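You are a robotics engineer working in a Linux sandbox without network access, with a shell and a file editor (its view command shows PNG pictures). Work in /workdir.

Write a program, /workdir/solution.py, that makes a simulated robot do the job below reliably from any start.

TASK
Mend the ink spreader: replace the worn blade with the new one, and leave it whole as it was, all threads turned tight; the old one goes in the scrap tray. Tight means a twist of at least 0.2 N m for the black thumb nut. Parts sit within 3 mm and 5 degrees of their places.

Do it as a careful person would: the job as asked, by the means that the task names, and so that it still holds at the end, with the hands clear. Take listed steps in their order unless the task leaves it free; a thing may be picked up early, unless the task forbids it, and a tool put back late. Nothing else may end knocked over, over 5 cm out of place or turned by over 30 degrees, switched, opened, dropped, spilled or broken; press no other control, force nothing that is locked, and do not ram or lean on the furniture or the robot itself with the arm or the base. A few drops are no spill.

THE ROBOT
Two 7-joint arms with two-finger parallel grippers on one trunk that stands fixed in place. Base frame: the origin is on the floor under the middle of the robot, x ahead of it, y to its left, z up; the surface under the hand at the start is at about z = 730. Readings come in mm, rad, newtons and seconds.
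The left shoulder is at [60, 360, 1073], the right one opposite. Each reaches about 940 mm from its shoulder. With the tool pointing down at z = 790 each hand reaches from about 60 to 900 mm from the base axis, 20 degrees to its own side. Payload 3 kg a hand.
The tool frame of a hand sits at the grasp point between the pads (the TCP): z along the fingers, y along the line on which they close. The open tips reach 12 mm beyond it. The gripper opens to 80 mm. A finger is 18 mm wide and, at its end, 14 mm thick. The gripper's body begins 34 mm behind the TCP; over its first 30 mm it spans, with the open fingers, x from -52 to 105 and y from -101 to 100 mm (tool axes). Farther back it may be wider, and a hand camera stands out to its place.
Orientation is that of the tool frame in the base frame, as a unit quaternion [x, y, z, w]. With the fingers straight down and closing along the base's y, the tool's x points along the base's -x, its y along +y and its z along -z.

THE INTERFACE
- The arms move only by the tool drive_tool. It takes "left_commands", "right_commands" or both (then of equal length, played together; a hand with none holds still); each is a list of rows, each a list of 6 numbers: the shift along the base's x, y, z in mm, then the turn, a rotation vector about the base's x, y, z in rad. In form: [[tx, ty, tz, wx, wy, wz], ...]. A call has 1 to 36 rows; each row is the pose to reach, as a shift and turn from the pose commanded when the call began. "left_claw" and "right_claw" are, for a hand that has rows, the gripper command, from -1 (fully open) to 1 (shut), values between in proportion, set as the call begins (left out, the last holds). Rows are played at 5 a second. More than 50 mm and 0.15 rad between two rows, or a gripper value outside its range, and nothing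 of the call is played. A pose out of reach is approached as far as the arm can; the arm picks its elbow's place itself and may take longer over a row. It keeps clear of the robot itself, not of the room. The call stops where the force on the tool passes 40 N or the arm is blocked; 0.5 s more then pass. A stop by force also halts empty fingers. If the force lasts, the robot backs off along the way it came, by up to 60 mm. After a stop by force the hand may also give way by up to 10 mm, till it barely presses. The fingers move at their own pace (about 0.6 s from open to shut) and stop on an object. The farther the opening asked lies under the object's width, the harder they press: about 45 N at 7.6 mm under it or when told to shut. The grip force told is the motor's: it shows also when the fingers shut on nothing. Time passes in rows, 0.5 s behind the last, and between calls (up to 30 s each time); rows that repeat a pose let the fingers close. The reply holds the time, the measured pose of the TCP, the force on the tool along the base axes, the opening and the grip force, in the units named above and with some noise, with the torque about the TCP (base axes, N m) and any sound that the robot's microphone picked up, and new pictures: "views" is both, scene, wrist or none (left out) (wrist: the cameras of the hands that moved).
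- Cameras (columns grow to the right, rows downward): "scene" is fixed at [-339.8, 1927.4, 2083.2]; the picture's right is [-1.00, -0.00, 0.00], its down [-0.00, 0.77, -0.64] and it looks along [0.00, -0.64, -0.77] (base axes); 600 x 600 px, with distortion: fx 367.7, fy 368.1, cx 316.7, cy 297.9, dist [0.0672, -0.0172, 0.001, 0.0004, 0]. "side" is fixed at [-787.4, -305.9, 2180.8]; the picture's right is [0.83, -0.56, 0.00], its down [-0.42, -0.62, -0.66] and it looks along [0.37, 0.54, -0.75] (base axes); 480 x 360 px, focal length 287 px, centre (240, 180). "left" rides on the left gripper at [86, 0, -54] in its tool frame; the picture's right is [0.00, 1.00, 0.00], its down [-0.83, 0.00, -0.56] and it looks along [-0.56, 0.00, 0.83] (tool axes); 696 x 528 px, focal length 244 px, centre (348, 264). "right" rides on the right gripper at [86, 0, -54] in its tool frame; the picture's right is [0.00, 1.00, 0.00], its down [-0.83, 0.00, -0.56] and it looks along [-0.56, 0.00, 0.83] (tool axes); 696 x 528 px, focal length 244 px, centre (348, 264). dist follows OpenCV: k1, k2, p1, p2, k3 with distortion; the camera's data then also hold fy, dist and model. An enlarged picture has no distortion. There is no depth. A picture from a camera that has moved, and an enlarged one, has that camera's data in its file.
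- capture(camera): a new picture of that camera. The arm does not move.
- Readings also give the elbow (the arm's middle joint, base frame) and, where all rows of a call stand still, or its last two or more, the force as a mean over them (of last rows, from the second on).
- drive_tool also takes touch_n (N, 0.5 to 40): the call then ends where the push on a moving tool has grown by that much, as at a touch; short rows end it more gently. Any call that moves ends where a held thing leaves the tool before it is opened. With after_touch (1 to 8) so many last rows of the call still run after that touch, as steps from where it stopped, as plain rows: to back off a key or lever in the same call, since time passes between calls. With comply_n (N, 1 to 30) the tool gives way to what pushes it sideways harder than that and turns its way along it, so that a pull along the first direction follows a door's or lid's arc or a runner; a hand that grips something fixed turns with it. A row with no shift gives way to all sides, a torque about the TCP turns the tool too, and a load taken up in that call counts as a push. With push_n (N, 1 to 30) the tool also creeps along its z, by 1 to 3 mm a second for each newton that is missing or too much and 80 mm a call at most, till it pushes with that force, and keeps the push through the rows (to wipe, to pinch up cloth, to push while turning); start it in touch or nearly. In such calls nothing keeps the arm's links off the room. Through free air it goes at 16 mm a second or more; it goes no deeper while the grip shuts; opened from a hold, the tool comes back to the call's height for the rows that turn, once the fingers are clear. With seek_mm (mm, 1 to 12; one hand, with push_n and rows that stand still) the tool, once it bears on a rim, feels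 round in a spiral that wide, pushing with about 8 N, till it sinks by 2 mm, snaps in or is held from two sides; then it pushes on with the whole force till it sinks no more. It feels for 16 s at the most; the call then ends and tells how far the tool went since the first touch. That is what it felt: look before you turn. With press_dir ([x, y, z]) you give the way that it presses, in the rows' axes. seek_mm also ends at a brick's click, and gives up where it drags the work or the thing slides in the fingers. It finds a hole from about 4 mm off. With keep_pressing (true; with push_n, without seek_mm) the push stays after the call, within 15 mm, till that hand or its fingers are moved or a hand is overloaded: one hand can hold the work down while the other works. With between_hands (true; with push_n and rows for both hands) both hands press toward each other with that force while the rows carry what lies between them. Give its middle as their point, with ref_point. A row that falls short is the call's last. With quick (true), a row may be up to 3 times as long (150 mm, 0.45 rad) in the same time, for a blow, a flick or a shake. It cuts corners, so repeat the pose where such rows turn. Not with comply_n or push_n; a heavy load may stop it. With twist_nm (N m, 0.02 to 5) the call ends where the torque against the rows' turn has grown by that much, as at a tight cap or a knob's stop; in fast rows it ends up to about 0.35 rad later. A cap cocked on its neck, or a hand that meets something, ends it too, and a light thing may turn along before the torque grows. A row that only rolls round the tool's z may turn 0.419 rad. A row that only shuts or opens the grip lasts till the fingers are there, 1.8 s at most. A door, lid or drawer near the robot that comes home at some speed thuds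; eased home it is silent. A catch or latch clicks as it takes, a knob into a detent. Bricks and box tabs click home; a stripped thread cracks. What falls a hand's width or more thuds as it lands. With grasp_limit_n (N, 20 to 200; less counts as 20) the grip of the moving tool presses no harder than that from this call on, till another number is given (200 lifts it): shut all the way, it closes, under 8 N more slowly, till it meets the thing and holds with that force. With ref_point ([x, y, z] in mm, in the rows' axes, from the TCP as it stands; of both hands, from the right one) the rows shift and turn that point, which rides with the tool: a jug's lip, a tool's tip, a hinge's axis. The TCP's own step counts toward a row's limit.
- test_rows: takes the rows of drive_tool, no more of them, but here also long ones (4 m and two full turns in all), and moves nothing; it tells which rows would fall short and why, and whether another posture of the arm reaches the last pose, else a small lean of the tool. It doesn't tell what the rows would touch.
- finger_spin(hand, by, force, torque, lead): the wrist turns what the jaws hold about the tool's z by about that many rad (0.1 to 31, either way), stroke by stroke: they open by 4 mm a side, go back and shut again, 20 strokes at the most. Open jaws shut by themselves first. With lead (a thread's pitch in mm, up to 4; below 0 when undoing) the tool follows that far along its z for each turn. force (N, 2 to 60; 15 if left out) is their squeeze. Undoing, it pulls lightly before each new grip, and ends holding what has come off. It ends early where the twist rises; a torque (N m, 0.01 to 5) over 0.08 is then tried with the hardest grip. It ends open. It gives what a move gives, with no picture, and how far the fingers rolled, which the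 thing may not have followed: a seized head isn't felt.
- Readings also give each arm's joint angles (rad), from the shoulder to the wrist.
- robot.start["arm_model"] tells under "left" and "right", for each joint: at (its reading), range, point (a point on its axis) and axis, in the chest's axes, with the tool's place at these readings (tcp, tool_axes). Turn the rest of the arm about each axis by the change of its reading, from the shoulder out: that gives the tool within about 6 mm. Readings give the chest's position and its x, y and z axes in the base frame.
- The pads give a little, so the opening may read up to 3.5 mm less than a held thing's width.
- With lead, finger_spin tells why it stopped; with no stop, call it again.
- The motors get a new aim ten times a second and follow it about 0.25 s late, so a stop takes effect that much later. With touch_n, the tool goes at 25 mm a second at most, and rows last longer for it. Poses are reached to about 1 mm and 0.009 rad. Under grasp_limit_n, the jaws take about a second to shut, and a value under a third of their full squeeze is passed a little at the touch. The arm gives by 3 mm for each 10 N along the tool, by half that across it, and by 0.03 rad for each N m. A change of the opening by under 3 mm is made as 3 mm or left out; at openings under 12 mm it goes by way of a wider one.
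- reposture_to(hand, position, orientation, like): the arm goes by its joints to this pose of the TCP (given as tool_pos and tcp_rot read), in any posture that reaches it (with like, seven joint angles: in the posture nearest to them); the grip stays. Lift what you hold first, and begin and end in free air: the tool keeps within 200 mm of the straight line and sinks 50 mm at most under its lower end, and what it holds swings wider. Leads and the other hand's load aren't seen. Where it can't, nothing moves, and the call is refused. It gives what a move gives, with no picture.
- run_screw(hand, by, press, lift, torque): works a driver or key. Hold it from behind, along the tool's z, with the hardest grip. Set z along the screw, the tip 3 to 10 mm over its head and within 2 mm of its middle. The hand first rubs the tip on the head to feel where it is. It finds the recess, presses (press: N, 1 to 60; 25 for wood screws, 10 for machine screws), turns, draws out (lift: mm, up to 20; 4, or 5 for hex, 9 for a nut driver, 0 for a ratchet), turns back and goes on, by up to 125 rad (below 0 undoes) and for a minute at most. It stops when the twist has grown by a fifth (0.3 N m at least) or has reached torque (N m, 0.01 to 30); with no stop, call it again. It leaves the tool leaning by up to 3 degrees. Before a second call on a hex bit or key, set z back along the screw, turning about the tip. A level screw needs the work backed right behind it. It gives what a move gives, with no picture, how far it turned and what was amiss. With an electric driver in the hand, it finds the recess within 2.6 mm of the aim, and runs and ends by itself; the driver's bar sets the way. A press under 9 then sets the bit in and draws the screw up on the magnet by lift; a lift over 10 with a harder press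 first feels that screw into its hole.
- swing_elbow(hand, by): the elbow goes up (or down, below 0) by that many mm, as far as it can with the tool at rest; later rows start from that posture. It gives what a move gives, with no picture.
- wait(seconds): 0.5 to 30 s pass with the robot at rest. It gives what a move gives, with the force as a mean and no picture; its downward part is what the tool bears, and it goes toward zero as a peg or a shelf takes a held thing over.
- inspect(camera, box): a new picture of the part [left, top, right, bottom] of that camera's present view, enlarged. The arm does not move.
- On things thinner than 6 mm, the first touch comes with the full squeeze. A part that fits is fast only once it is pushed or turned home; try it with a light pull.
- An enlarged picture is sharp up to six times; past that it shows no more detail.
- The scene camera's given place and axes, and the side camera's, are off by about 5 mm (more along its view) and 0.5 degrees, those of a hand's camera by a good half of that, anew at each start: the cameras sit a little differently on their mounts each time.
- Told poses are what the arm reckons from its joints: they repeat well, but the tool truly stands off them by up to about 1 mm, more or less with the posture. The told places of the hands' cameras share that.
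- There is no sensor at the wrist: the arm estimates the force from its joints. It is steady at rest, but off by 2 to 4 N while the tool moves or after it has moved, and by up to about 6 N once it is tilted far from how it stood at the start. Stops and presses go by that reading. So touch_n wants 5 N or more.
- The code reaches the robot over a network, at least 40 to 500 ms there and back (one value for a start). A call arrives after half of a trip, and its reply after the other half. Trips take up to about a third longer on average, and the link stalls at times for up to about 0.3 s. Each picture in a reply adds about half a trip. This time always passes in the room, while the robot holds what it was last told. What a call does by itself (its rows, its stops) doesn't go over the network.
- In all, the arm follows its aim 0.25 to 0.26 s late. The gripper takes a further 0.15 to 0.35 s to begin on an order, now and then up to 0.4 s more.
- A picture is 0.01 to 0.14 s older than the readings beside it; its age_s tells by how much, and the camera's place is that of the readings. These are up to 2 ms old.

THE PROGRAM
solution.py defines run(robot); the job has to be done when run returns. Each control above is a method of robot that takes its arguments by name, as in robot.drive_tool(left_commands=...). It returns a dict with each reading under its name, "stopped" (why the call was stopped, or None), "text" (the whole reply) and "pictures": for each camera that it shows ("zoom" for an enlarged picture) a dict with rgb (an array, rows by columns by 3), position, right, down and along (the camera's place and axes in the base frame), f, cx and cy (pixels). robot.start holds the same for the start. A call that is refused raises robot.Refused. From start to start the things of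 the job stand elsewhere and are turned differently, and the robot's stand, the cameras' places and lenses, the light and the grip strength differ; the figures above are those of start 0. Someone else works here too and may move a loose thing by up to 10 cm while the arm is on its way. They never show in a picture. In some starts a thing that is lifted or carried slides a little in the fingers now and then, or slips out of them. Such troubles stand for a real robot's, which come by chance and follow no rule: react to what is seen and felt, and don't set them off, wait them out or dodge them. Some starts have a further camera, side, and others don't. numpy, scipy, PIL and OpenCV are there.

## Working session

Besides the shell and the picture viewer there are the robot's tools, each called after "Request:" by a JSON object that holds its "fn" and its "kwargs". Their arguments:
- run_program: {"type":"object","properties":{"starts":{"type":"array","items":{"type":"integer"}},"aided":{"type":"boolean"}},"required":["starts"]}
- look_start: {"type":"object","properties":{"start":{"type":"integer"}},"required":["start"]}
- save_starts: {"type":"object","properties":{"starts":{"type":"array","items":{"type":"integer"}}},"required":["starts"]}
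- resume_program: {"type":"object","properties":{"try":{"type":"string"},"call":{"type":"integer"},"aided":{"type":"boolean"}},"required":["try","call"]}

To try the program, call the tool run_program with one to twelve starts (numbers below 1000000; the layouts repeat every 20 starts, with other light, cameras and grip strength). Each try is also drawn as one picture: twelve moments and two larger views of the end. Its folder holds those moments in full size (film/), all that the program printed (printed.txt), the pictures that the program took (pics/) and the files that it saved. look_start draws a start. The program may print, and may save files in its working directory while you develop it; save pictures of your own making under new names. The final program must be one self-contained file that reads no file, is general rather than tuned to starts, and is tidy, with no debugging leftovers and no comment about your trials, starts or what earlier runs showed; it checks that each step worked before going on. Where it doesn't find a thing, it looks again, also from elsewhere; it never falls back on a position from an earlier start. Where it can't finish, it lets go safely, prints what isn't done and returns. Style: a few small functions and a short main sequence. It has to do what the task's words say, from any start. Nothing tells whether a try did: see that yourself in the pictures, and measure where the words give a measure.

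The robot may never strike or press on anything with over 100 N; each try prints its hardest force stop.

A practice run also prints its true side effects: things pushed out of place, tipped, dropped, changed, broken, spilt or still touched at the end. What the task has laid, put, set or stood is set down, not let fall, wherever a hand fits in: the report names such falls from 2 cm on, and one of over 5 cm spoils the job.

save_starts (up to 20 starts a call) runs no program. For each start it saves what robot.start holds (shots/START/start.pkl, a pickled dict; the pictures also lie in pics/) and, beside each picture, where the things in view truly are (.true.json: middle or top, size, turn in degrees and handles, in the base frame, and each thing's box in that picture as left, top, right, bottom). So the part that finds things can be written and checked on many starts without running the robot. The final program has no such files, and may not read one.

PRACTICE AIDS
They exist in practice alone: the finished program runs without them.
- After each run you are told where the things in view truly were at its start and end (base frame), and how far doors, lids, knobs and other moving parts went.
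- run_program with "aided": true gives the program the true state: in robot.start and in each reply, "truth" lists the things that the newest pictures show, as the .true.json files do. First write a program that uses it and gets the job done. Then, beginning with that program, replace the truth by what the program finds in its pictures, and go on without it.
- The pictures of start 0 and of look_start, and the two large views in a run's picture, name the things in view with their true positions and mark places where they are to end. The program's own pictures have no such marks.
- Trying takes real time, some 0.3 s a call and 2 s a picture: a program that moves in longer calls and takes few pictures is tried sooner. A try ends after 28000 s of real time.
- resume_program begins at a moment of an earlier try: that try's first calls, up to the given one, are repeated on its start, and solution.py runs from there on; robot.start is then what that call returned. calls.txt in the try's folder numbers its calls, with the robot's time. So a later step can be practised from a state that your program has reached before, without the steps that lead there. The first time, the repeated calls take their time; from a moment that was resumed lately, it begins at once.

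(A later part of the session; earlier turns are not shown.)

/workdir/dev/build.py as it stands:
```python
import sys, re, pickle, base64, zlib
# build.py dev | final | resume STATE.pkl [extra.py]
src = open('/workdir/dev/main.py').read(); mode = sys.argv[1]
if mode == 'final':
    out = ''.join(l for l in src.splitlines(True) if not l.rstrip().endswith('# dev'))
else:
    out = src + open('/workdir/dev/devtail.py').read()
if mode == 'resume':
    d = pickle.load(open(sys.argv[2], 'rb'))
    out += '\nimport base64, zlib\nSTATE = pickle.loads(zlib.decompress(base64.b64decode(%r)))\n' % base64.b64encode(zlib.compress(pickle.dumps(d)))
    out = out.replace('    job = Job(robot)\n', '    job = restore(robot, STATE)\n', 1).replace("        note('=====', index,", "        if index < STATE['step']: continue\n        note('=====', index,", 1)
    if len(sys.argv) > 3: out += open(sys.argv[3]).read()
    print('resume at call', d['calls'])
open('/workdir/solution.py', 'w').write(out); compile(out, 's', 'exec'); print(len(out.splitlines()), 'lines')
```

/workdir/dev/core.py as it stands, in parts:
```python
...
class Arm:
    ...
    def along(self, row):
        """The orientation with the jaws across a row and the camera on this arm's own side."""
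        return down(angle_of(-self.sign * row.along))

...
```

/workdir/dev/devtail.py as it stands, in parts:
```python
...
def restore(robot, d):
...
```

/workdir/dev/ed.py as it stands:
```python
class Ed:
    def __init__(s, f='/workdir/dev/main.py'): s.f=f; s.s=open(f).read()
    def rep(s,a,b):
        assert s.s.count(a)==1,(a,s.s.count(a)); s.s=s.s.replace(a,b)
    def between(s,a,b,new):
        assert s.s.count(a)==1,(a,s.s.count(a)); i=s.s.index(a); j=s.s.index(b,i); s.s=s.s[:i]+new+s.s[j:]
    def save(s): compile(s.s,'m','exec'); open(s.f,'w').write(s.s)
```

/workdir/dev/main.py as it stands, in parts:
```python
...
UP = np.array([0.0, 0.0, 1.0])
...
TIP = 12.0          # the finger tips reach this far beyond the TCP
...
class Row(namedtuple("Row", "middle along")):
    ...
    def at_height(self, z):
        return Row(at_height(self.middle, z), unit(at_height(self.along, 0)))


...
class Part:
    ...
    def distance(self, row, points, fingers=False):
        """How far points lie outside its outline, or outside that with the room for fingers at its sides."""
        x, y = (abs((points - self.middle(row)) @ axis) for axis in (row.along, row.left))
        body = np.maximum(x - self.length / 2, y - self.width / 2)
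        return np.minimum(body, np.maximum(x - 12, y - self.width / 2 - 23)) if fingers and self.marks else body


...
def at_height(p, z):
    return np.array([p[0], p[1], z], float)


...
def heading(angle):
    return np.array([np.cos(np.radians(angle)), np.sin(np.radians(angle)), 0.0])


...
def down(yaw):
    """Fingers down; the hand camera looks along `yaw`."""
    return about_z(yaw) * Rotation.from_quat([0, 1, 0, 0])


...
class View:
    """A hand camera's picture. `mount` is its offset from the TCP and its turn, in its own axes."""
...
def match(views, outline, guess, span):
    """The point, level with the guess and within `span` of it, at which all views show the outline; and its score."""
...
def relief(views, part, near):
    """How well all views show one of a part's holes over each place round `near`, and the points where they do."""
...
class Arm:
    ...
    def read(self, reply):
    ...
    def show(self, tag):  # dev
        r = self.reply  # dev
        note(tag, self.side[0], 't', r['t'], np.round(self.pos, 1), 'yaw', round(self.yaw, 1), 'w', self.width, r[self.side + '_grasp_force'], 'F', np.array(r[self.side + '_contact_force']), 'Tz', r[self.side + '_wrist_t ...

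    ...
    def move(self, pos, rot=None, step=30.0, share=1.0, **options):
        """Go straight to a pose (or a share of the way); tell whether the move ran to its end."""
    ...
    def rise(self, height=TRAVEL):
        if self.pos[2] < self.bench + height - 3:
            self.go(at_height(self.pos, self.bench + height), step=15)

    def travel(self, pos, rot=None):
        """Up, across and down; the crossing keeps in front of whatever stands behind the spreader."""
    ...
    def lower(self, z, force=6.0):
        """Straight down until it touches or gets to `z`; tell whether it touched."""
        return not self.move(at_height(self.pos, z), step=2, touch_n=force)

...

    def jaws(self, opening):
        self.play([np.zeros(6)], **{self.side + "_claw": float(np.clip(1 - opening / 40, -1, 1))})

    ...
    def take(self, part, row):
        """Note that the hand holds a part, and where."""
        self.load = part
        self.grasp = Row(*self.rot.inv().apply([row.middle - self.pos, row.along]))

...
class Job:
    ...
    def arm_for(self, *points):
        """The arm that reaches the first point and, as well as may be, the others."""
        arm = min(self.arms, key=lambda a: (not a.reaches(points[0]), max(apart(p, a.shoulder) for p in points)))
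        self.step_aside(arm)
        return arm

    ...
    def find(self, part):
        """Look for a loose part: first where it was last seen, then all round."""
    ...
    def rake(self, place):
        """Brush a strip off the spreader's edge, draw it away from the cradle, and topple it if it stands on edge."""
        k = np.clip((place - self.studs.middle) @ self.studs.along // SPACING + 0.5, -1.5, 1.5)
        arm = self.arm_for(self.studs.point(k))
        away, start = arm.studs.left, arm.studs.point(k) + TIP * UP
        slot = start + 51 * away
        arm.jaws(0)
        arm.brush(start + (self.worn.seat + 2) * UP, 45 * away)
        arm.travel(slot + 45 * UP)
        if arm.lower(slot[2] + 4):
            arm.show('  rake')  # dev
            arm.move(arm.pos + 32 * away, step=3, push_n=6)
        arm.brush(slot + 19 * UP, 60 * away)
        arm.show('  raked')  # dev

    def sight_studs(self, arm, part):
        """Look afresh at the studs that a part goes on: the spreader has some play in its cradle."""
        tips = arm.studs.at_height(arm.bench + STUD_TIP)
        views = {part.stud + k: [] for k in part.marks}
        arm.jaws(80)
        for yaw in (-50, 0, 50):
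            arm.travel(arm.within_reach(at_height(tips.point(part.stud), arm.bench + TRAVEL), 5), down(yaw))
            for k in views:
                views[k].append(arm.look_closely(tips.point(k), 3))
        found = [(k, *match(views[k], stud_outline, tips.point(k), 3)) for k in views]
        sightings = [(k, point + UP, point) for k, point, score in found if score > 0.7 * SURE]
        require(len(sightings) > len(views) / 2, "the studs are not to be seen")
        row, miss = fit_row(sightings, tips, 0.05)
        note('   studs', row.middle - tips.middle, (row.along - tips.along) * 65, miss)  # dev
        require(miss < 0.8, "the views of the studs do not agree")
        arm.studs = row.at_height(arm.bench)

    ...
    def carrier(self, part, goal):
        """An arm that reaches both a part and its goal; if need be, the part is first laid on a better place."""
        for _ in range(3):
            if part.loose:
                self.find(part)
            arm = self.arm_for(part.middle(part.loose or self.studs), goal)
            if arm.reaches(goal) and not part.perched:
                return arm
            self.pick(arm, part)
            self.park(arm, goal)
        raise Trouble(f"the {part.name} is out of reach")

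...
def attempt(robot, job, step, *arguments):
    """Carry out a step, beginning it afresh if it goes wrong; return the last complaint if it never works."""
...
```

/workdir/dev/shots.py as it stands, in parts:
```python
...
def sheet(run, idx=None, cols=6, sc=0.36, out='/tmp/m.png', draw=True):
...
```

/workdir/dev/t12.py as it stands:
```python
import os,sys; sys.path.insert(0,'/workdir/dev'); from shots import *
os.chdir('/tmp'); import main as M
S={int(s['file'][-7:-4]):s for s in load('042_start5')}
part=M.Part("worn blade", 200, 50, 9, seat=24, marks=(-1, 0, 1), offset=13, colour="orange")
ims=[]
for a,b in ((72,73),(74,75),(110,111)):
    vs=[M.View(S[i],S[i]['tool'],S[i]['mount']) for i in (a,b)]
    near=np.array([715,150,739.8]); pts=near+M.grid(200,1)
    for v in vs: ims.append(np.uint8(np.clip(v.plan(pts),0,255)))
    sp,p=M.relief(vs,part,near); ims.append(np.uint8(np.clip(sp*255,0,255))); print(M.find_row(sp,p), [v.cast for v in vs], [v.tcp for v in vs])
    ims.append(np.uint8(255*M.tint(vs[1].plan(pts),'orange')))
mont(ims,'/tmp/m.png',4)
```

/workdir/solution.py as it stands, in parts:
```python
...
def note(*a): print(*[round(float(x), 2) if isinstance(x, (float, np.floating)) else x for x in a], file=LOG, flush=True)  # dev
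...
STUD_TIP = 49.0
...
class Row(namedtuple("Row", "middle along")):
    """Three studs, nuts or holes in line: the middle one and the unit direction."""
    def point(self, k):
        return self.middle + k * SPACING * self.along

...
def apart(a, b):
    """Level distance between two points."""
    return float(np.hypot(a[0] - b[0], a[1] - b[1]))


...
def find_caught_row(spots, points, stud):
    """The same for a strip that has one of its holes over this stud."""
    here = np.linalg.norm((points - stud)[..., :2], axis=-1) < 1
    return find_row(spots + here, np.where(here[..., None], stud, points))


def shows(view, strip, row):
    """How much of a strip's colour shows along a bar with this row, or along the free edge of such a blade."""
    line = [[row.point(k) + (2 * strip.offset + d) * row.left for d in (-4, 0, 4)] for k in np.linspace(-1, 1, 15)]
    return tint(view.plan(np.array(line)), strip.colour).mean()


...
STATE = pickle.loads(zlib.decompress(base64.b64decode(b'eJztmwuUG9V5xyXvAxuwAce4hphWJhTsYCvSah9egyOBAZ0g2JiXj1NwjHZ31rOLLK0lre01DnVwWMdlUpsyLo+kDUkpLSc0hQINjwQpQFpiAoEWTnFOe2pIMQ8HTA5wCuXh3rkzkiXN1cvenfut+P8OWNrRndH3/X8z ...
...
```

Request:
{"fn": "resume_program", "kwargs": {"try": "042_start10", "call": 378, "aided": true}}

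```text
start 10: the program ran to its end; ended at 838 s after 39 calls; force stops 0; side effects: none; picture: runs/045_start10/film.png
truly, at the start (base frame, mm): new blade middle [467.0, 20.0, 734.0], turned 86.0 degrees; long clamp bar middle [581.0, -10.0, 768.0], turned -90.0 degrees; black thumb nut middle [581.0, 55.0, 780.0], turned -90.0 degrees; black thumb nut middle [581.0, -10.0, 780.0], turned -90.0 degrees; black thumb nut middle [581.0, -75.0, 780.0], turned -90.0 degrees; worn blade middle [568.0, -10.0, 758.0], turned -90.0 degrees; blade scrap top [629.0, 277.0, 734.0], turned -102.0 degrees; squeegee handle middle [615.0, -10.0, 760.0], turned -90.0 degrees; squeegee leaflet middle [868.0, -101.0, 863.0], turned -98.0 degrees; scrap tray middle [629.0, 277.0, 742.0], turned -102.0 degrees; drop block middle [550.0, 440.0, 742.0], turned -100.0 degrees; red lock middle [445.0, 490.0, 740.0], turned -75.0 degrees; letter t block middle [655.0, 445.0, 742.0], turned 80.0 degrees
truly, at the end (base frame, mm): new blade middle [405.0, 14.0, 734.0], turned 101.0 degrees; long clamp bar middle [391.0, -102.0, 735.0], turned -79.0 degrees; black thumb nut middle [431.0, 145.0, 737.0], turned -3.0 degrees; black thumb nut middle [484.0, -166.0, 737.0], turned -94.0 degrees; black thumb nut middle [446.0, -167.0, 737.0], turned -94.0 degrees; worn blade middle [476.0, 23.0, 734.0], turned -89.0 degrees; blade scrap top [629.0, 277.0, 734.0], turned -102.0 degrees; squeegee handle middle [615.0, -10.0, 760.0], turned -90.0 degrees; scrap tray middle [629.0, 277.0, 742.0], turned -102.0 degrees; red thumb nut middle [480.0, -585.0, 737.0], turned -90.0 degrees; red thumb nut middle [545.0, -585.0, 737.0], turned -90.0 degrees; corner guide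 middle [495.0, -660.0, 738.0], turned 4.0 degrees; squeegee leaflet middle [868.0, -101.0, 863.0], turned -98.0 degrees; corner guide middle [577.0, -660.0, 738.0], turned -85.0 degrees; drop block middle [550.0, 440.0, 742.0], turned -100.0 degrees; short clamp bar middle [680.0, -585.0, 735.0], turned 1.0 degrees
start [-98.4  59.5  21.3] [('new blade', [-147.2, 25.4, 3.8], 93.0, 0), ('long clamp bar', [-177.2, -89.6, 4.8], -87.0, 0), ('worn blade', [-97.2, 34.4, 3.8], -87.0, 0)]  [-0.2, 0.4, 1.2]
dragged new blade 6 [-160.3   25.5   21.2] [('new blade', [-154.2, 25.4, 3.8], 95.0, 0), ('long clamp bar', [-180.2, -90.6, 4.8], -85.0, 0), ('worn blade', [-97.2, 34.4, 3.8], -87.0, 0)]  [3.2, 1.5, 6.5]
dragged new blade 12 [-164.7   23.9   21.2] [('new blade', [-162.2, 24.4, 3.8], 96.0, 0), ('long clamp bar', [-186.2, -91.6, 4.8], -82.0, 0), ('worn blade', [-97.2, 34.4, 3.8], -87.0, 0)]  [8.0, 0.0, 11.9]
dragged new blade 20 [-170.2   23.7   21.3] [('new blade', [-169.2, 24.4, 3.8], 100.0, 0), ('long clamp bar', [-188.2, -91.6, 4.8], -81.0, 0), ('worn blade', [-97.2, 34.4, 3.8], -87.0, 0)]  [10.9, 3.9, 20.0]
dragged worn blade 12 [-83.4  33.3  21.2] [('new blade', [-176.2, 24.4, 3.8], 101.0, 0), ('long clamp bar', [-190.2, -91.6, 4.8], -79.0, 0), ('worn blade', [-91.2, 33.4, 3.8], -87.0, 0)]  [-9.1, 0.4, 11.2]
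dragged worn blade 20 [-101.7   31.7   21.2] [('new blade', [-176.2, 24.4, 3.8], 101.0, 0), ('long clamp bar', [-190.2, -91.6, 4.8], -79.0, 0), ('worn blade', [-101.2, 31.4, 3.8], -89.0, 0)]  [5.7, -1.3, 19.4]
```

```bash
cd /workdir/dev; cp main.py main_v8.py; python3 - <<'E'
from ed import Ed
e=Ed()
e.rep('''    def jaws(self, opening):''','''    def drag(self, point, shift):
        """Press on what lies on the bench at this point, if anything does, and draw it along."""
        self.jaws(0)
        self.travel(at_height(point, self.bench + TIP + 45), down(0))
        if self.lower(self.bench + TIP + 4):
            self.show('  drag')  # dev
            self.move(self.pos + shift, step=3, push_n=12)
        self.rise()

    def jaws(self, opening):''')
e.rep('''        arm.travel(slot + 45 * UP)
        if arm.lower(slot[2] + 4):
            arm.show('  rake')  # dev
            arm.move(arm.pos + 32 * away, step=3, push_n=6)
''','''        arm.drag(slot, 32 * away)
''')
e.rep('''    def sight_studs(self, arm, part):''','''    def make_room(self, part):
        """Draw aside the loose parts that lie too close beside this one for a finger to fit in between."""
        middle, left = part.middle(part.loose), part.loose.left

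        def crowds(other):
            return other is not part and other.loose and other.distance(other.loose, middle) < part.width / 2 + 22

        for other in filter(crowds, (self.new, self.bar, *self.nuts)):
            self.find(other)
            if crowds(other):
                place = other.middle(other.loose)
                self.arm_for(place).drag(place, 40 * np.sign((place - middle) @ left) * left)

    def sight_studs(self, arm, part):''')
e.rep('''                self.find(part)
            arm = self.arm_for(part.middle(part.loose or self.studs), goal)''','''                self.find(part)
            if part.loose and part.balks:
                self.make_room(part)
            arm = self.arm_for(part.middle(part.loose or self.studs), goal)''')
e.save()
E
cat >> t12.py <<'E'
vs=[M.View(S[i],S[i]['tool'],S[i]['mount']) for i in (74,75)]
sp,p=M.relief(vs,part,np.array([700,150,739.8])); w=cv2.dilate(sp,np.ones((7,7),np.uint8))
for a in np.argwhere((sp==w)&(sp>0.25)): print(p[tuple(a)],sp[tuple(a)])
E
python3 t12.py
```

```text
(Row(middle=array([722. , 101. , 752.8]), along=array([ 0.94, -0.3 ,  0.14])), 0.02263028733432293) [array([1.01, 1.02, 0.96], dtype=float32), array([1.01, 1.02, 0.96], dtype=float32)] [array([692.1, 219.9, 930.1]), array([691.8, 119.8, 929.9])]
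(Row(middle=array([664.5, 119.5, 736.8]), along=array([ 0.11, -0.99, -0.01])), 0.3908497393131256) [array([1.01, 1.02, 0.96], dtype=float32), array([1.01, 1.02, 0.96], dtype=float32)] [array([730.3, 141.5, 929.3]), array([731.4,  40.9, 930.1])]
(Row(middle=array([663.5, 121. , 742.8]), along=array([ 0.1 , -0.99,  0.08])), 0.7228721380233765) [array([1.01, 1.02, 0.96], dtype=float32), array([1.01, 1.02, 0.96], dtype=float32)] [array([731.1, 140.9, 929.3]), array([730.3,  41.5, 929.9])]
[657.  186.  737.8] 0.7953207
[664.  121.  739.8] 0.9899659
[672.   53.  735.8] 0.39084974
```

```bash
cd /workdir; python3 - <<'E'
import re,glob,numpy as np
for f in sorted(glob.glob('runs/03[3-9]*/log.txt')+glob.glob('runs/04*/log.txt')):
    t=open(f,errors='ignore').read(); m=re.findall(r'calibrated.*?Row\(middle=array\(\[(.*?)\]',t)
    if not m: continue
    st=np.array(eval('['+m[-1]+']'))
    for l in t.split('\n'):
        g=re.match(r'\s+strip (\d+) (\w+ \w+) Row\(middle=array\(\[(.*?)\]\), along=array\(\[(.*?)\]\)\) ([\d.]+)',l)
        if g and 0.12<float(g[5])<0.5:
            p=np.array(eval('['+g[3]+']')); d=p-st; d[2]=p[2]-730
            print(f[5:-8],g[1],g[2],np.round(d).astype(int),g[4],g[5])
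E
```

```text
033_start92 77 worn blade [-27  -8  36]  0.4 , -0.9 ,  0.17 0.27
037_start1 79 clamp bar [-45 -69  38]  0.18, -0.87, -0.46 0.16
037_start2 66 clamp bar [184 -20  23] -0.23, -0.96, -0.13 0.19
037_start2 97 worn blade [-2  1 34] -0.02, -1.  ,  0.05 0.25
037_start3 74 clamp bar [142 112  66] -0.06,  1.  ,  0.05 0.23
037_start3 77 clamp bar [-50 -34  53]  0.09, -0.97, -0.21 0.21
037_start4 74 clamp bar [199   3  40]  0.  , -1.  , -0.07 0.38
037_start4 77 clamp bar [159  47  51] -0.59,  0.76,  0.26 0.19
037_start4 81 worn blade [-1  2 33] -0.01, -1.  ,  0.02 0.38
037_start6 82 clamp bar [186  78  44] -0.22,  0.96, -0.19 0.15
037_start6 88 clamp bar [-45 -64  37] -0.17,  0.9 ,  0.41 0.16
037_start7 72 worn blade [-1  2 33]  0.02,  1.  , -0.03 0.23
037_start8 67 worn blade [-2  0 34] -0.01,  1.  ,  0.02 0.32
037_start8 71 worn blade [-2  1 34] -0.01, -1.  ,  0.02 0.41
041_start10 67 worn blade [ 0  0 31]  0.02,  1.  , -0.03 0.32
041_start13 93 worn blade [-154 -156   45]  0.06, -1.  , -0.06 0.34
041_start13 111 worn blade [-154 -156   46]  0.07, -0.99, -0.08 0.4
041_start13 129 worn blade [-154 -156   46] -0.07,  0.99,  0.08 0.38
041_start13 147 worn blade [-154 -156   46] -0.07,  0.99,  0.08 0.39
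041_start13 165 worn blade [-154 -156   46] -0.07,  0.99,  0.08 0.37
041_start13 183 worn blade [-154 -156   47] -0.05,  1.  ,  0.03 0.39
041_start14 83 worn blade [-58  49   5]  0.04, -1.  ,  0.   0.2
041_start14 94 worn blade [-71  47   6] -0.03, -1.  ,  0.02 0.18
041_start14 105 worn blade [-71  46   7] -0.01, -1.  , -0.03 0.18
041_start14 116 worn blade [-71  47   6] -0.02, -1.  , -0.02 0.17
041_start14 127 worn blade [-71  46   7] -0.01, -1.  , -0.03 0.22
041_start14 138 worn blade [-71  47   6] -0.02, -1.  , -0.02 0.22
041_start15 67 worn blade [-28  -5  21]  0.11, -0.96, -0.24 0.16
041_start15 71 worn blade [-31  15  23]  0.06, -0.96, -0.28 0.19
041_start16 67 worn blade [-1  2 32]  0.03,  1.  , -0.05 0.29
041_start17 67 worn blade [ 0  2 34]  0.01,  1.  , -0.02 0.37
041_start17 71 worn blade [ 1  3 32]  0.02,  1.  , -0.05 0.3
042_start10 67 worn blade [ 0  0 31] -0.01,  1.  ,  0.   0.32
042_start12 67 worn blade [-34  -6  37] -0.18,  0.88,  0.44 0.22
042_start14 76 worn blade [-63  41   5]  0.02, -1.  ,  0.   0.36
042_start14 87 worn blade [-69  40   6]  0.05, -1.  , -0.02 0.26
042_start14 98 worn blade [-79  39   6]  0.08, -1.  , -0.02 0.23
042_start14 107 worn blade [-82  41  10]  0.06, -1.  ,  0.02 0.25
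042_start14 116 worn blade [-80  40   6]  0.08, -1.  , -0.02 0.25
042_start14 125 worn blade [-80  39   7]  0.08, -1.  , -0.03 0.27
042_start14 134 worn blade [-81  41   9]  0.05, -1.  ,  0.03 0.27
042_start16 67 worn blade [-1  2 33]  0.02,  1.  , -0.03 0.28
042_start5 67 worn blade [ 1 -2 30]  0.05, -1.  , -0.08 0.17
042_start5 75 worn blade [-66  28   7]  0.11, -0.99,  0.   0.39
042_start5 77 worn blade [-64  30   8] -0.11,  0.99, -0.05 0.15
042_start5 93 worn blade [-66  27  10]  0.11, -0.99, -0.05 0.24
042_start5 95 worn blade [-62  28   8]  0.16, -0.99, -0.01 0.3
042_start5 113 worn blade [-94  28   7]  0.02, -1.  , -0.03 0.27
042_start5 115 worn blade [-91  28   8]  0.03, -1.  , -0.02 0.44
042_start5 138 worn blade [-92  28   9]  0.04, -1.  , -0.03 0.26
042_start5 140 worn blade [-92  30  10] -0.01,  1.  , -0.02 0.46
```

```bash
cd /workdir/dev; python3 - <<'E'
from ed import Ed
e=Ed()
e.between('''        if score < 0.5:
            studs = seat''','''        return max((Row(row.middle, sign''','''        if score < (0.2 if row and row.middle[2] < near[2] + 5 else 0.5):     # on the bench no stud can pass for a hole
            studs = seat.at_height((seat.middle[2] + arm.bench + STUD_TIP) / 2)
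            row, score = max((find_caught_row(spots, points, studs.point(k)) for k in part.marks), key=lambda f: f[1])
            note('   caught', row, score)  # dev
            if score < 0.5:
                fitted = apart(place, seat.middle) < 170 and min(shows(view, part, seat) for view in views) > 0.5
                return seat if fitted else None
''')
e.save()
E
cd ..; python3 dev/build.py dev; cat dev/x_slip3.py >> solution.py
```

```text
1118 lines
```

Request:
{"fn": "run_program", "kwargs": {"starts": [5,10,12,14,7,17], "aided": true}}

```text
start 5: the program ran to its end; ended at 866 s after 499 calls; force stops 0; side effects: none; picture: runs/046_start5/film.png
truly, at the start (base frame, mm): new blade middle [626.0, 176.0, 734.0], turned 70.0 degrees; long clamp bar middle [731.0, 90.0, 768.0], turned -90.0 degrees; black thumb nut middle [731.0, 155.0, 780.0], turned -90.0 degrees; black thumb nut middle [731.0, 90.0, 780.0], turned -90.0 degrees; black thumb nut middle [731.0, 25.0, 780.0], turned -90.0 degrees; worn blade middle [718.0, 90.0, 758.0], turned -90.0 degrees; blade scrap top [733.0, 380.0, 734.0], turned -101.0 degrees; scrap tray middle [733.0, 380.0, 742.0], turned -101.0 degrees; red lock middle [595.0, 590.0, 740.0], turned -75.0 degrees; drop block middle [700.0, 540.0, 742.0], turned -100.0 degrees
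truly, at the end (base frame, mm): new blade middle [626.0, 176.0, 734.0], turned 70.0 degrees; long clamp bar middle [656.0, -69.0, 735.0], turned -91.0 degrees; black thumb nut middle [585.0, 256.0, 737.0], turned -4.0 degrees; black thumb nut middle [547.0, 246.0, 737.0], turned 2.0 degrees; black thumb nut middle [595.0, -65.0, 737.0], turned -4.0 degrees; worn blade middle [732.0, 381.0, 738.0], turned -11.0 degrees; blade scrap top [733.0, 380.0, 734.0], turned -101.0 degrees; red thumb nut middle [630.0, -485.0, 737.0], turned -90.0 degrees; red lock middle [595.0, 590.0, 740.0], turned -75.0 degrees; corner guide middle [645.0, -560.0, 738.0], turned 4.0 degrees; red thumb nut middle [695.0, -485.0, 737.0], turned -90.0 degrees; drop block middle [700.0, 540.0, 742.0], turned -100.0 degrees; scrap tray middle [733.0, 380.0, 742.0], turned -101.0 degrees; letter r block middle [595.0, 700.0, 742.0], turned -165.0 degrees; corner guide middle [727.0, -560.0, 738.0], turned -85.0 degrees
retry: scrap_worn_blade the worn blade slipped out of the hand
retry: scrap_worn_blade the worn blade slipped out of the hand
retry: scrap_worn_blade the scrap tray is not to be seen
retry: scrap_worn_blade the scrap tray is not to be seen
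retry: scrap_worn_blade the scrap tray is not to be seen
retry: scrap_worn_blade the scrap tray is not to be seen
retry: scrap_worn_blade the scrap tray is not to be seen
retry: scrap_worn_blade the scrap tray is not to be seen
Stopped while putting the worn blade in the scrap tray: the scrap tray is not to be seen. Not done: putting the worn blade in the scrap tray; fitting the new blade; fitting the clamp bar; screwing nut 1 on; screwing nut 3 on; screwing nut 2 on

start 10: the program ran to its end; ended at 930 s after 469 calls; force stops 0; side effects: none; picture: runs/046_start10/film.png
truly, at the start (base frame, mm): new blade middle [467.0, 20.0, 734.0], turned 86.0 degrees; long clamp bar middle [581.0, -10.0, 768.0], turned -90.0 degrees; black thumb nut middle [581.0, 55.0, 780.0], turned -90.0 degrees; black thumb nut middle [581.0, -10.0, 780.0], turned -90.0 degrees; black thumb nut middle [581.0, -75.0, 780.0], turned -90.0 degrees; worn blade middle [568.0, -10.0, 758.0], turned -90.0 degrees; blade scrap top [629.0, 277.0, 734.0], turned -102.0 degrees; squeegee handle middle [615.0, -10.0, 760.0], turned -90.0 degrees; squeegee leaflet middle [868.0, -101.0, 863.0], turned -98.0 degrees; scrap tray middle [629.0, 277.0, 742.0], turned -102.0 degrees; drop block middle [550.0, 440.0, 742.0], turned -100.0 degrees; red lock middle [445.0, 490.0, 740.0], turned -75.0 degrees; letter t block middle [655.0, 445.0, 742.0], turned 80.0 degrees
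truly, at the end (base frame, mm): new blade middle [416.0, 18.0, 734.0], turned 99.0 degrees; long clamp bar middle [397.0, -101.0, 735.0], turned -82.0 degrees; black thumb nut middle [483.0, -166.0, 737.0], turned -95.0 degrees; black thumb nut middle [446.0, -166.0, 737.0], turned -95.0 degrees; worn blade middle [627.0, 279.0, 738.0], turned -12.0 degrees; blade scrap top [629.0, 278.0, 734.0], turned -102.0 degrees; scrap tray middle [629.0, 278.0, 742.0], turned -102.0 degrees; letter t block middle [655.0, 445.0, 742.0], turned 80.0 degrees; drop block middle [550.0, 440.0, 742.0], turned -100.0 degrees; red lock middle [445.0, 490.0, 740.0], turned -75.0 degrees; squeegee handle middle [615.0, -11.0, 760.0], turned -90.0 degrees; red thumb nut middle [480.0, -585.0, 737.0], turned -90.0 degrees; red thumb nut middle [545.0, -585.0, 737.0], turned -90.0 degrees; letter r block middle [445.0, 600.0, 742.0], turned -165.0 degrees; corner guide middle [495.0, -660.0, 738.0], turned 4.0 degrees; corner guide middle [577.0, -660.0, 738.0], turned -85.0 degrees
retry: scrap_worn_blade the worn blade slipped out of the hand
retry: scrap_worn_blade the worn blade slipped out of the hand
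retry: scrap_worn_blade something is in the way of the worn blade

start 12: the program ran to its end; ended at 696 s after 386 calls; force stops 0; side effects: none; picture: runs/046_start12/film.png
truly, at the start (base frame, mm): new blade middle [442.0, -76.0, 734.0], turned 93.0 degrees; long clamp bar middle [581.0, 40.0, 768.0], turned -90.0 degrees; black thumb nut middle [581.0, 105.0, 780.0], turned -90.0 degrees; black thumb nut middle [581.0, 40.0, 780.0], turned -90.0 degrees; black thumb nut middle [581.0, -25.0, 780.0], turned -90.0 degrees; worn blade middle [568.0, 40.0, 758.0], turned -90.0 degrees; blade scrap top [531.0, 244.0, 734.0], turned -70.0 degrees; scrap tray middle [531.0, 244.0, 742.0], turned -70.0 degrees; squeegee handle middle [615.0, 40.0, 760.0], turned -90.0 degrees; drop block middle [550.0, 490.0, 742.0], turned -100.0 degrees; letter t block middle [655.0, 495.0, 742.0], turned 80.0 degrees; red lock middle [445.0, 540.0, 740.0], turned -75.0 degrees; squeegee leaflet middle [853.0, 85.0, 863.0], turned -86.0 degrees
truly, at the end (base frame, mm): new blade middle [441.0, -76.0, 734.0], turned 94.0 degrees; long clamp bar middle [460.0, 337.0, 735.0], turned 0.0 degrees; black thumb nut middle [384.0, 175.0, 737.0], turned -27.0 degrees; black thumb nut middle [441.0, 111.0, 737.0], turned -8.0 degrees; black thumb nut middle [497.0, -136.0, 737.0], turned 67.0 degrees; worn blade middle [530.0, 243.0, 738.0], turned 20.0 degrees; blade scrap top [530.0, 244.0, 734.0], turned -70.0 degrees; scrap tray middle [530.0, 244.0, 742.0], turned -70.0 degrees; squeegee handle middle [615.0, 41.0, 760.0], turned -90.0 degrees; drop block middle [550.0, 490.0, 742.0], turned -100.0 degrees; letter t block middle [655.0, 495.0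, 742.0], turned 80.0 degrees; red thumb nut middle [480.0, -535.0, 737.0], turned -90.0 degrees; red lock middle [445.0, 540.0, 740.0], turned -75.0 degrees; red thumb nut middle [545.0, -535.0, 737.0], turned -90.0 degrees; squeegee leaflet middle [853.0, 85.0, 863.0], turned -86.0 degrees; corner guide middle [495.0, -610.0, 738.0], turned 4.0 degrees
retry: scrap_worn_blade the worn blade slipped out of the hand
retry: scrap_worn_blade the worn blade slipped out of the hand

start 14: the program ran to its end; ended at 829 s after 469 calls; force stops 1, the hardest at 40 N; side effects: none; picture: runs/046_start14/film.png
truly, at the start (base frame, mm): new blade middle [604.0, -5.0, 734.0], turned 107.0 degrees; long clamp bar middle [731.0, 90.0, 768.0], turned -90.0 degrees; black thumb nut middle [731.0, 155.0, 780.0], turned -90.0 degrees; black thumb nut middle [731.0, 90.0, 780.0], turned -90.0 degrees; black thumb nut middle [731.0, 25.0, 780.0], turned -90.0 degrees; worn blade middle [718.0, 90.0, 758.0], turned -90.0 degrees; blade scrap top [715.0, 334.0, 734.0], turned -80.0 degrees; squeegee handle middle [765.0, 90.0, 760.0], turned -90.0 degrees; red thumb nut middle [630.0, -485.0, 737.0], turned -90.0 degrees; red thumb nut middle [695.0, -485.0, 737.0], turned -90.0 degrees; scrap tray middle [715.0, 334.0, 742.0], turned -80.0 degrees
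truly, at the end (base frame, mm): new blade middle [592.0, -8.0, 734.0], turned 116.0 degrees; long clamp bar middle [564.0, 132.0, 735.0], turned -64.0 degrees; black thumb nut middle [555.0, 245.0, 737.0], turned -29.0 degrees; black thumb nut middle [511.0, 186.0, 737.0], turned 11.0 degrees; black thumb nut middle [568.0, -79.0, 737.0], turned -4.0 degrees; worn blade middle [715.0, 335.0, 738.0], turned 10.0 degrees; blade scrap top [715.0, 334.0, 734.0], turned -80.0 degrees; scrap tray middle [715.0, 334.0, 742.0], turned -80.0 degrees; drop block middle [700.0, 540.0, 742.0], turned -100.0 degrees; letter t block middle [805.0, 545.0, 742.0], turned 80.0 degrees; squeegee handle middle [765.0, 91.0, 760.0], turned -90.0 degrees; red lock middle [595.0, 590.0, 740.0], turned -75.0 degrees; red thumb nut middle [630.0, -485.0, 737.0], turned -90.0 degrees; letter r block middle [595.0, 700.0, 742.0], turned -165.0 degrees; corner guide middle [645.0, -560.0, 738.0], turned 4.0 degrees; red thumb nut middle [695.0, -485.0, 737.0], turned -90.0 degrees
retry: scrap_worn_blade the worn blade slipped out of the hand
retry: scrap_worn_blade something is in the way of the worn blade

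start 7: the program ran to its end; ended at 768 s after 405 calls; force stops 0; side effects: none; picture: runs/046_start7/film.png
truly, at the start (base frame, mm): new blade middle [585.0, -196.0, 734.0], turned -6.0 degrees; long clamp bar middle [681.0, 40.0, 768.0], turned -90.0 degrees; black thumb nut middle [681.0, 105.0, 780.0], turned -90.0 degrees; black thumb nut middle [681.0, 40.0, 780.0], turned -90.0 degrees; black thumb nut middle [681.0, -25.0, 780.0], turned -90.0 degrees; worn blade middle [668.0, 40.0, 758.0], turned -90.0 degrees; blade scrap top [742.0, 346.0, 734.0], turned -75.0 degrees; red lock middle [545.0, 540.0, 740.0], turned -75.0 degrees; drop block middle [650.0, 490.0, 742.0], turned -100.0 degrees; scrap tray middle [742.0, 346.0, 742.0], turned -75.0 degrees; squeegee handle middle [715.0, 40.0, 760.0], turned -90.0 degrees
truly, at the end (base frame, mm): new blade middle [585.0, -196.0, 734.0], turned -6.0 degrees; long clamp bar middle [518.0, 39.0, 735.0], turned -90.0 degrees; black thumb nut middle [547.0, 195.0, 737.0], turned -3.0 degrees; black thumb nut middle [585.0, 195.0, 737.0], turned 156.0 degrees; black thumb nut middle [547.0, -114.0, 737.0], turned -93.0 degrees; worn blade middle [742.0, 348.0, 738.0], turned 15.0 degrees; blade scrap top [742.0, 347.0, 734.0], turned -75.0 degrees; scrap tray middle [742.0, 347.0, 742.0], turned -75.0 degrees; letter t block middle [755.0, 495.0, 742.0], turned 80.0 degrees; drop block middle [650.0, 490.0, 742.0], turned -100.0 degrees; red lock middle [545.0, 540.0, 740.0], turned -75.0 degrees; squeegee handle middle [715.0, 41.0, 760.0], turned -90.0 degrees; red thumb nut middle [580.0, -535.0, 737.0], turned -90.0 degrees; letter r block middle [545.0, 650.0, 742.0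], turned -165.0 degrees; squeegee leaflet middle [1003.0, 42.0, 863.0], turned -89.0 degrees; red thumb nut middle [645.0, -535.0, 737.0], turned -90.0 degrees
retry: scrap_worn_blade the worn blade slipped out of the hand
retry: scrap_worn_blade the worn blade slipped out of the hand
retry: scrap_worn_blade the worn blade slipped out of the hand

start 17: the program ran to its end; ended at 683 s after 350 calls; force stops 0; side effects: none; picture: runs/046_start17/film.png
truly, at the start (base frame, mm): new blade middle [586.0, -224.0, 734.0], turned 174.0 degrees; long clamp bar middle [631.0, -60.0, 768.0], turned -90.0 degrees; black thumb nut middle [631.0, 5.0, 780.0], turned -90.0 degrees; black thumb nut middle [631.0, -60.0, 780.0], turned -90.0 degrees; black thumb nut middle [631.0, -125.0, 780.0], turned -90.0 degrees; worn blade middle [618.0, -60.0, 758.0], turned -90.0 degrees; blade scrap top [565.0, 141.0, 734.0], turned -89.0 degrees; scrap tray middle [565.0, 141.0, 742.0], turned -89.0 degrees; squeegee handle middle [665.0, -60.0, 760.0], turned -90.0 degrees; drop block middle [600.0, 390.0, 742.0], turned -100.0 degrees; red thumb nut middle [595.0, -635.0, 737.0], turned -90.0 degrees; red thumb nut middle [530.0, -635.0, 737.0], turned -90.0 degrees; letter t block middle [705.0, 395.0, 742.0], turned 80.0 degrees; red lock middle [495.0, 440.0, 740.0], turned -75.0 degrees; short clamp bar middle [730.0, -635.0, 735.0], turned 1.0 degrees; squeegee leaflet middle [847.0, -131.0, 863.0], turned -87.0 degrees
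truly, at the end (base frame, mm): new blade middle [586.0, -224.0, 734.0], turned 174.0 degrees; long clamp bar middle [459.0, -60.0, 735.0], turned -90.0 degrees; black thumb nut middle [495.0, 44.0, 737.0], turned -3.0 degrees; black thumb nut middle [496.0, -290.0, 737.0], turned -96.0 degrees; black thumb nut middle [460.0, -216.0, 737.0], turned -95.0 degrees; worn blade middle [566.0, 141.0, 738.0], turned 0.0 degrees; blade scrap top [564.0, 141.0, 734.0], turned -89.0 degrees; scrap tray middle [564.0, 141.0, 742.0], turned -89.0 degrees; squeegee handle middle [665.0, -60.0, 760.0], turned -90.0 degrees; drop block middle [600.0, 390.0, 742.0], turned -100.0 degrees; letter t block middle [705.0, 395.0, 742.0], turned 80.0 degrees; red lock middle [495.0, 440.0, 740.0], turned -75.0 degrees; red thumb nut middle [530.0, -635.0, 737.0], turned -90.0 degrees; squeegee leaflet middle [847.0, -131.0, 863.0], turned -87.0 degrees; red thumb nut middle [595.0, -635.0, 737.0], turned -90.0 degrees; letter r block middle [495.0, 550.0, 742.0], turned -165.0 degrees
retry: scrap_worn_blade the worn blade slipped out of the hand
retry: scrap_worn_blade the worn blade slipped out of the hand
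```

```bash
cd /workdir; awk '/===== 7/,0' runs/046_start5/log.txt | grep -v "^    match\|settle" | cut -c1-200 | head -48; cd dev; python3 -c "
from shots import sheet
sheet('046_start5',[70,71,73,74,75,76],3,0.7)"
```

```text
===== 7 putting the worn blade in the scrap tray calls 253
    oblong 64 scrap tray [732.  381.5 754.9] 169.0 0.94
   found  
  at grip l t 531.2 [718.   91.3 769.6] yaw -90.0 w 63.6 0.1 F [0.4 0.9 2.4] Tz 0.02 q [ 0.2  0.2  1.5 -1. ]  
  gripped l t 533.0 [718.   91.4 769.6] yaw -89.9 w 49.6 40.4 F [0.4 1.1 2.4] Tz 0.02 q [ 0.2  0.2  1.5 -1. ]  
  lifted l t 535.5 [718.6  91.7 799.7] yaw -89.9 w 49.6 40.2 F [ 1.4  1.7 -1.7] Tz -0.03 q [ 0.2  0.2  1.5 -1. ]  
DROP 64 worn blade 0 hand [-13.   0.  87.] [([-13.0, -0.0, 27.0], -90.0, 0)]
   STOP l t 540.5 [717.9  91.3 817.4] yaw -89.9 w 0.0 29.8 F [1.3 0.7 0.8] Tz -0.1 q [ 0.2  0.3  1.5 -1. ] the held thing left the tool 
TROUBLE the worn blade slipped out of the hand
   strip 67 worn blade Row(middle=array([732.31,  91.28, 759.9 ]), along=array([ 0.02, -1.  , -0.05])) 0.2 [np.float32(0.5276352), np.float32(0.7029183)]
   caught Row(middle=array([730.85,  91.33, 766.9 ]), along=array([-0.  ,  1.  , -0.06])) 0.22
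   found fitted 
    oblong 68 scrap tray [732.  381.5 754.9] 169.0 0.94
   found  
  at grip l t 574.8 [718.2  91.3 769. ] yaw -90.0 w 64.0 0.1 F [ 1.  -0.5  2.7] Tz 0.1 q [ 0.2  0.2  1.5 -1.1]  
  gripped l t 576.6 [718.3  90.7 769.2] yaw -90.0 w 49.7 39.9 F [ 0.5 -0.4  2.2] Tz 0.06 q [ 0.2  0.2  1.5 -1.1]  
  lifted l t 579.1 [718.2  90.8 798.9] yaw -90.0 w 49.7 40.1 F [ 1.6 -0.3  0. ] Tz -0.07 q [ 0.2  0.2  1.5 -1.1]  
   STOP l t 583.7 [733.  382.5 819.1] yaw -10.9 w 31.6 0.0 F [ 0.2 -0.4  1.1] Tz 0.0 q [ 0.  -0.1  1.7 -0.3] stopped in row 12 (left hand): the held thing left the tool 
TROUBLE the worn blade slipped out of the hand
   strip 71 worn blade Row(middle=array([734.67, 394.15, 742.9 ]), along=array([ 0.98, -0.2 ,  0.  ])) 0.72 [np.float32(0.0), np.float32(0.0)]
   found  
    oblong 72 scrap tray [732.  379.5 754.9] 169.0 0.58
    oblong 73 scrap tray [732.73 379.11 754.9 ] 169.0 0.58
    oblong 74 scrap tray [728.73 379.11 754.9 ] 169.5 0.49
    oblong 75 scrap tray [732.63 347.94 754.9 ] 171.5 0.35
    oblong 76 scrap tray [726.73 352.11 754.9 ] 166.5 0.38
    oblong 77 scrap tray [759.06   5.7  755.8 ] 158.5 0.0
    oblong 78 scrap tray [ 620.73 -148.89  755.8 ] 42.0 0.0
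TROUBLE the scrap tray is not to be seen
    oblong 80 scrap tray [732.  380.5 754.9] 169.0 0.58
    oblong 81 scrap tray [732.73 379.11 754.9 ] 169.0 0.58
    oblong 82 scrap tray [728.73 379.11 754.9 ] 169.5 0.5
    oblong 83 scrap tray [733.73 348.11 754.9 ] 171.5 0.34
    oblong 84 scrap tray [725.73 352.11 754.9 ] 166.5 0.37
    oblong 85 scrap tray [742.73   7.89 755.8 ] 158.5 0.0
    oblong 86 scrap tray [ 620.73 -148.89  755.8 ] 136.0 0.0
TROUBLE the scrap tray is not to be seen
    oblong 88 scrap tray [732.  380.5 754.9] 169.0 0.58
    oblong 89 scrap tray [732.73 379.11 754.9 ] 169.0 0.58
    oblong 90 scrap tray [728.73 379.11 754.9 ] 169.5 0.5
    oblong 91 scrap tray [732.98 348.06 754.9 ] 171.5 0.35
    oblong 92 scrap tray [725.73 352.11 754.9 ] 166.5 0.38
    oblong 93 scrap tray [754.66   6.82 755.8 ] 158.5 0.0
    oblong 94 scrap tray [ 620.73 -148.89  755.8 ] 136.0 0.0
TROUBLE the scrap tray is not to be seen
    oblong 96 scrap tray [732.  379.5 754.9] 169.0 0.58
    oblong 97 scrap tray [732.73 379.11 754.9 ] 169.0 0.57
    oblong 98 scrap tray [728.73 379.11 754.9 ] 169.5 0.51
```

View /tmp/m.png

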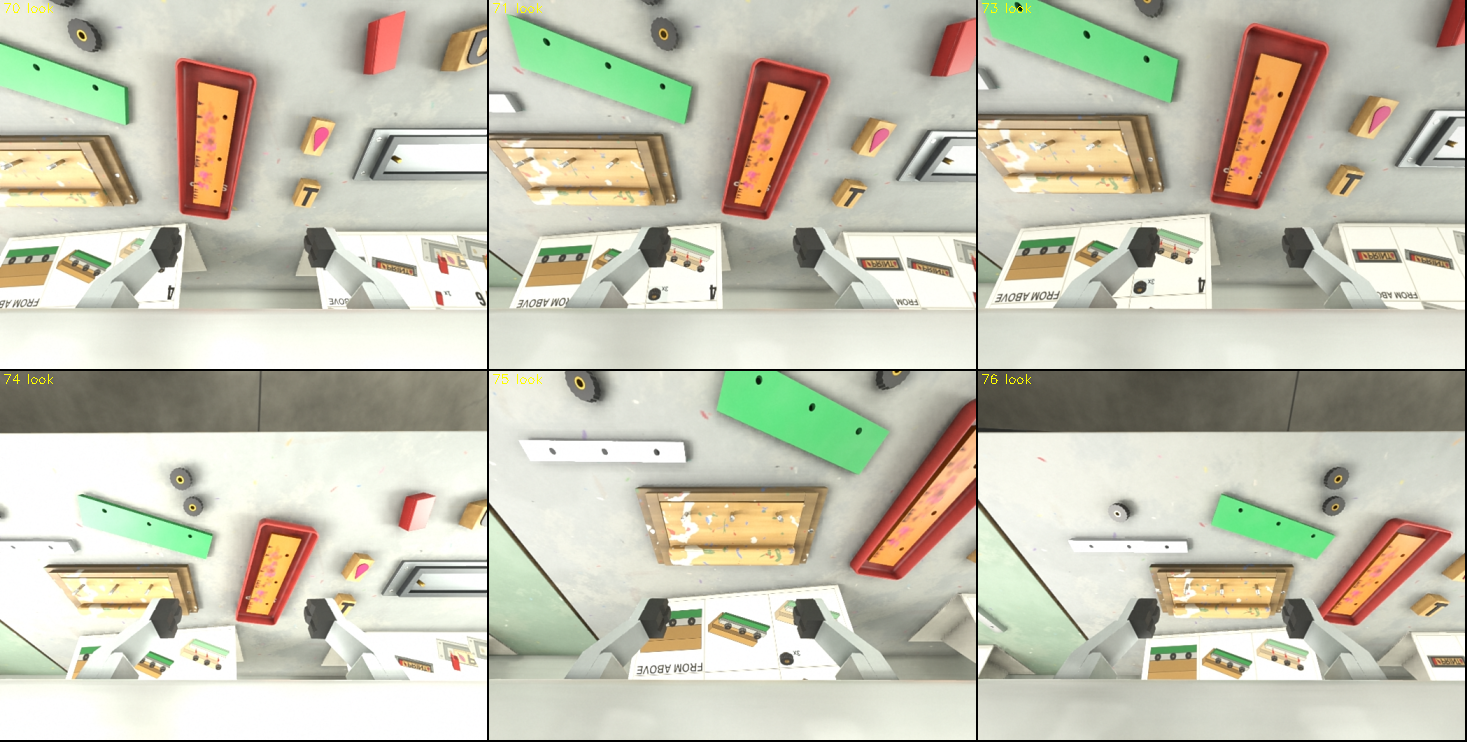

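```bash
cd /workdir/dev; python3 - <<'E'
from ed import Ed
e=Ed()
e.rep("            return row if score > 0.6 else None\n","            return row if score > 0.45 else None     # the worn blade may hide much of the tray\n")
e.save()
E
cd ..; grep -n " 583.7 s" runs/046_start5/calls.txt; cat > dev/x_5.py <<'E'

def _run(robot):
    job = restore(robot, STATE); r = robot.wait(seconds=0.5)
    for a in job.arms: a.read(r)
    arm = job.arms[0]
    job.worn.loose = None; arm.take(job.worn, Row(arm.pos + [0, 13, -6], heading(169)))
    arm.jaws(0) if False else None
    arm.width = 0
    print(attempt(robot, job, job.scrap_worn_blade))
E
python3 dev/build.py resume runs/046_start5/state07.pkl dev/x_5.py
```

```text
297:297 583.7 s drive_tool
resume at call 253
1131 lines
```

Request:
{"fn": "resume_program", "kwargs": {"try": "046_start5", "call": 297}}

```text
start 5: the program ran to its end; ended at 602 s after 13 calls; force stops 0; side effects: none; picture: runs/047_start5/film.png
truly, at the start (base frame, mm): new blade middle [626.0, 176.0, 734.0], turned 70.0 degrees; long clamp bar middle [731.0, 90.0, 768.0], turned -90.0 degrees; black thumb nut middle [731.0, 155.0, 780.0], turned -90.0 degrees; black thumb nut middle [731.0, 90.0, 780.0], turned -90.0 degrees; black thumb nut middle [731.0, 25.0, 780.0], turned -90.0 degrees; worn blade middle [718.0, 90.0, 758.0], turned -90.0 degrees; blade scrap top [733.0, 380.0, 734.0], turned -101.0 degrees; scrap tray middle [733.0, 380.0, 742.0], turned -101.0 degrees; red lock middle [595.0, 590.0, 740.0], turned -75.0 degrees; drop block middle [700.0, 540.0, 742.0], turned -100.0 degrees
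truly, at the end (base frame, mm): new blade middle [626.0, 176.0, 734.0], turned 70.0 degrees; long clamp bar middle [656.0, -69.0, 735.0], turned -91.0 degrees; black thumb nut middle [585.0, 256.0, 737.0], turned -4.0 degrees; black thumb nut middle [547.0, 246.0, 737.0], turned 2.0 degrees; black thumb nut middle [595.0, -65.0, 737.0], turned -4.0 degrees; worn blade middle [732.0, 381.0, 738.0], turned -11.0 degrees; blade scrap top [733.0, 380.0, 734.0], turned -101.0 degrees; scrap tray middle [733.0, 380.0, 742.0], turned -101.0 degrees; drop block middle [700.0, 540.0, 742.0], turned -100.0 degrees; letter t block middle [805.0, 545.0, 742.0], turned 80.0 degrees; red lock middle [595.0, 590.0, 740.0], turned -75.0 degrees; squeegee handle middle [765.0, 91.0, 760.0], turned -90.0 degrees; red thumb nut middle [630.0, -485.0, 737.0], turned -90.0 degrees; letter r block middle [595.0, 700.0, 742.0], turned -165.0 degrees; corner guide middle [645.0, -560.0, 738.0], turned 4.0 degrees; red thumb nut middle [695.0, -485.0, 737.0], turned -90.0 degrees
None
```

```bash
cd /workdir; cut -c1-200 runs/047_start5/log.txt | head -30
```

```text
   strip 65 worn blade Row(middle=array([733.42, 394.14, 744.9 ]), along=array([ 0.98, -0.19,  0.  ])) 0.74 [np.float32(0.009379453), np.float32(0.00020008947)]
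   found  
    oblong 66 scrap tray [732.  380.5 754.9] 169.0 0.58
   found  
   ends [-23.76 -21.24] [744.9 744.9]
```

```bash
cd /workdir; cp dev/main.py dev/main_v9.py; diff dev/x_slip.py dev/x_slip3.py; diff dev/x_slip2.py dev/x_slip3.py
```

```text
3c3
< SLIP = dict(nut=0.2, strip=0.5, most=4)
---
> SLIP = dict(nut=0.0, strip=0.9, most=2)
9c9
< SEED = 1
---
> SEED = 3
17,18c17,18
<             if part and not part.perched and s.drops < SLIP['most'] and s.rnd.random() < SLIP['nut' if part.is_nut else 'strip']:
<                 s.due = s.rnd.uniform(0, 22) + (0 if part.is_nut and not part.loose else 8)
---
>             if part and part.name == 'worn blade' and not part.loose and s.drops < SLIP['most'] and s.rnd.random() < SLIP['nut' if part.is_nut else 'strip']:
>                 s.due = s.rnd.uniform(0, 4) if part.is_nut and not part.loose else s.rnd.uniform(7, 14)
31a32,36
> 
> _dump = dump
> def dump(job, i, robot):
>     if i > 7: raise SystemExit
>     _dump(job, i, robot)
3c3
< SLIP = dict(nut=0.2, strip=0.6, most=5)
---
> SLIP = dict(nut=0.0, strip=0.9, most=2)
9c9
< SEED = 2
---
> SEED = 3
17,18c17,18
<             if part and not part.perched and s.drops < SLIP['most'] and s.rnd.random() < SLIP['nut' if part.is_nut else 'strip']:
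<                 s.due = s.rnd.uniform(0, 4) if part.is_nut and not part.loose else s.rnd.uniform(5, 13)
---
>             if part and part.name == 'worn blade' and not part.loose and s.drops < SLIP['most'] and s.rnd.random() < SLIP['nut' if part.is_nut else 'strip']:
>                 s.due = s.rnd.uniform(0, 4) if part.is_nut and not part.loose else s.rnd.uniform(7, 14)
31a32,36
> 
> _dump = dump
> def dump(job, i, robot):
>     if i > 7: raise SystemExit
>     _dump(job, i, robot)
```

```bash
cd /workdir; python3 - <<'E'
import re,glob
n=0
for f in sorted(glob.glob('runs/*/log.txt')):
    L=open(f,errors='ignore').read().split('\n'); step=''; lift=None; 
    for i,l in enumerate(L):
        if l.startswith('====='): step=l[6:40]
        m=re.match(r'\s+(lifted|spin|gripped) . t ([\d.]+) \[(.*?)\]',l)
        if m: lift=(m[1],float(m[2]),m[3])
        if l.startswith('TROUBLE') and 'slipped' in l and not any(x.startswith('DROP') for x in L[max(0,i-3):i]):
            print(f[5:-8],step,lift,'|',re.sub(r'Tz.*q \[[^]]*\]','',L[i-1])[:120])
E
```

```text
029_start50 7 putting the worn blade in the sc ('lifted', 798.1, '506.3 162.3 776.1') |    STOP l t 799.6 [506.5 162.4 818.5] yaw 0.2 w 39.6 0.0 F [ 0.2  1.3 -1.6]  stopped in row 4 (left hand): the held thin
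033_start92 7 putting the worn blade in the sc ('lifted', 470.9, '580.8  40.4 807.4') |   at grip l t 500.1 [568.4  39.9 769.6] yaw -90.0 w 63.6 0.0 F [ 1.  -1.5  0.3]   
037_start8 7 putting the worn blade in the sc ('lifted', 634.9, ' 617.5 -109.3  799.9') |    STOP l t 636.1 [ 617.3 -109.2  818.1] yaw -90.2 w 25.0 0.1 F [-1.2 -0.8 -1.6]  stopped in row 3 (left hand): the held
046_start5 7 putting the worn blade in the sc ('lifted', 579.1, '718.2  90.8 798.9') |    STOP l t 583.7 [733.  382.5 819.1] yaw -10.9 w 31.6 0.0 F [ 0.2 -0.4  1.1]  stopped in row 12 (left hand): the held t
046_start7 7 putting the worn blade in the sc ('gripped', 580.1, '667.8  39.6 770.6') |   gripped l t 580.1 [667.8  39.6 770.6] yaw -89.9 w 49.6 45.1 F [-0.3 -0.2  1.2]   
```

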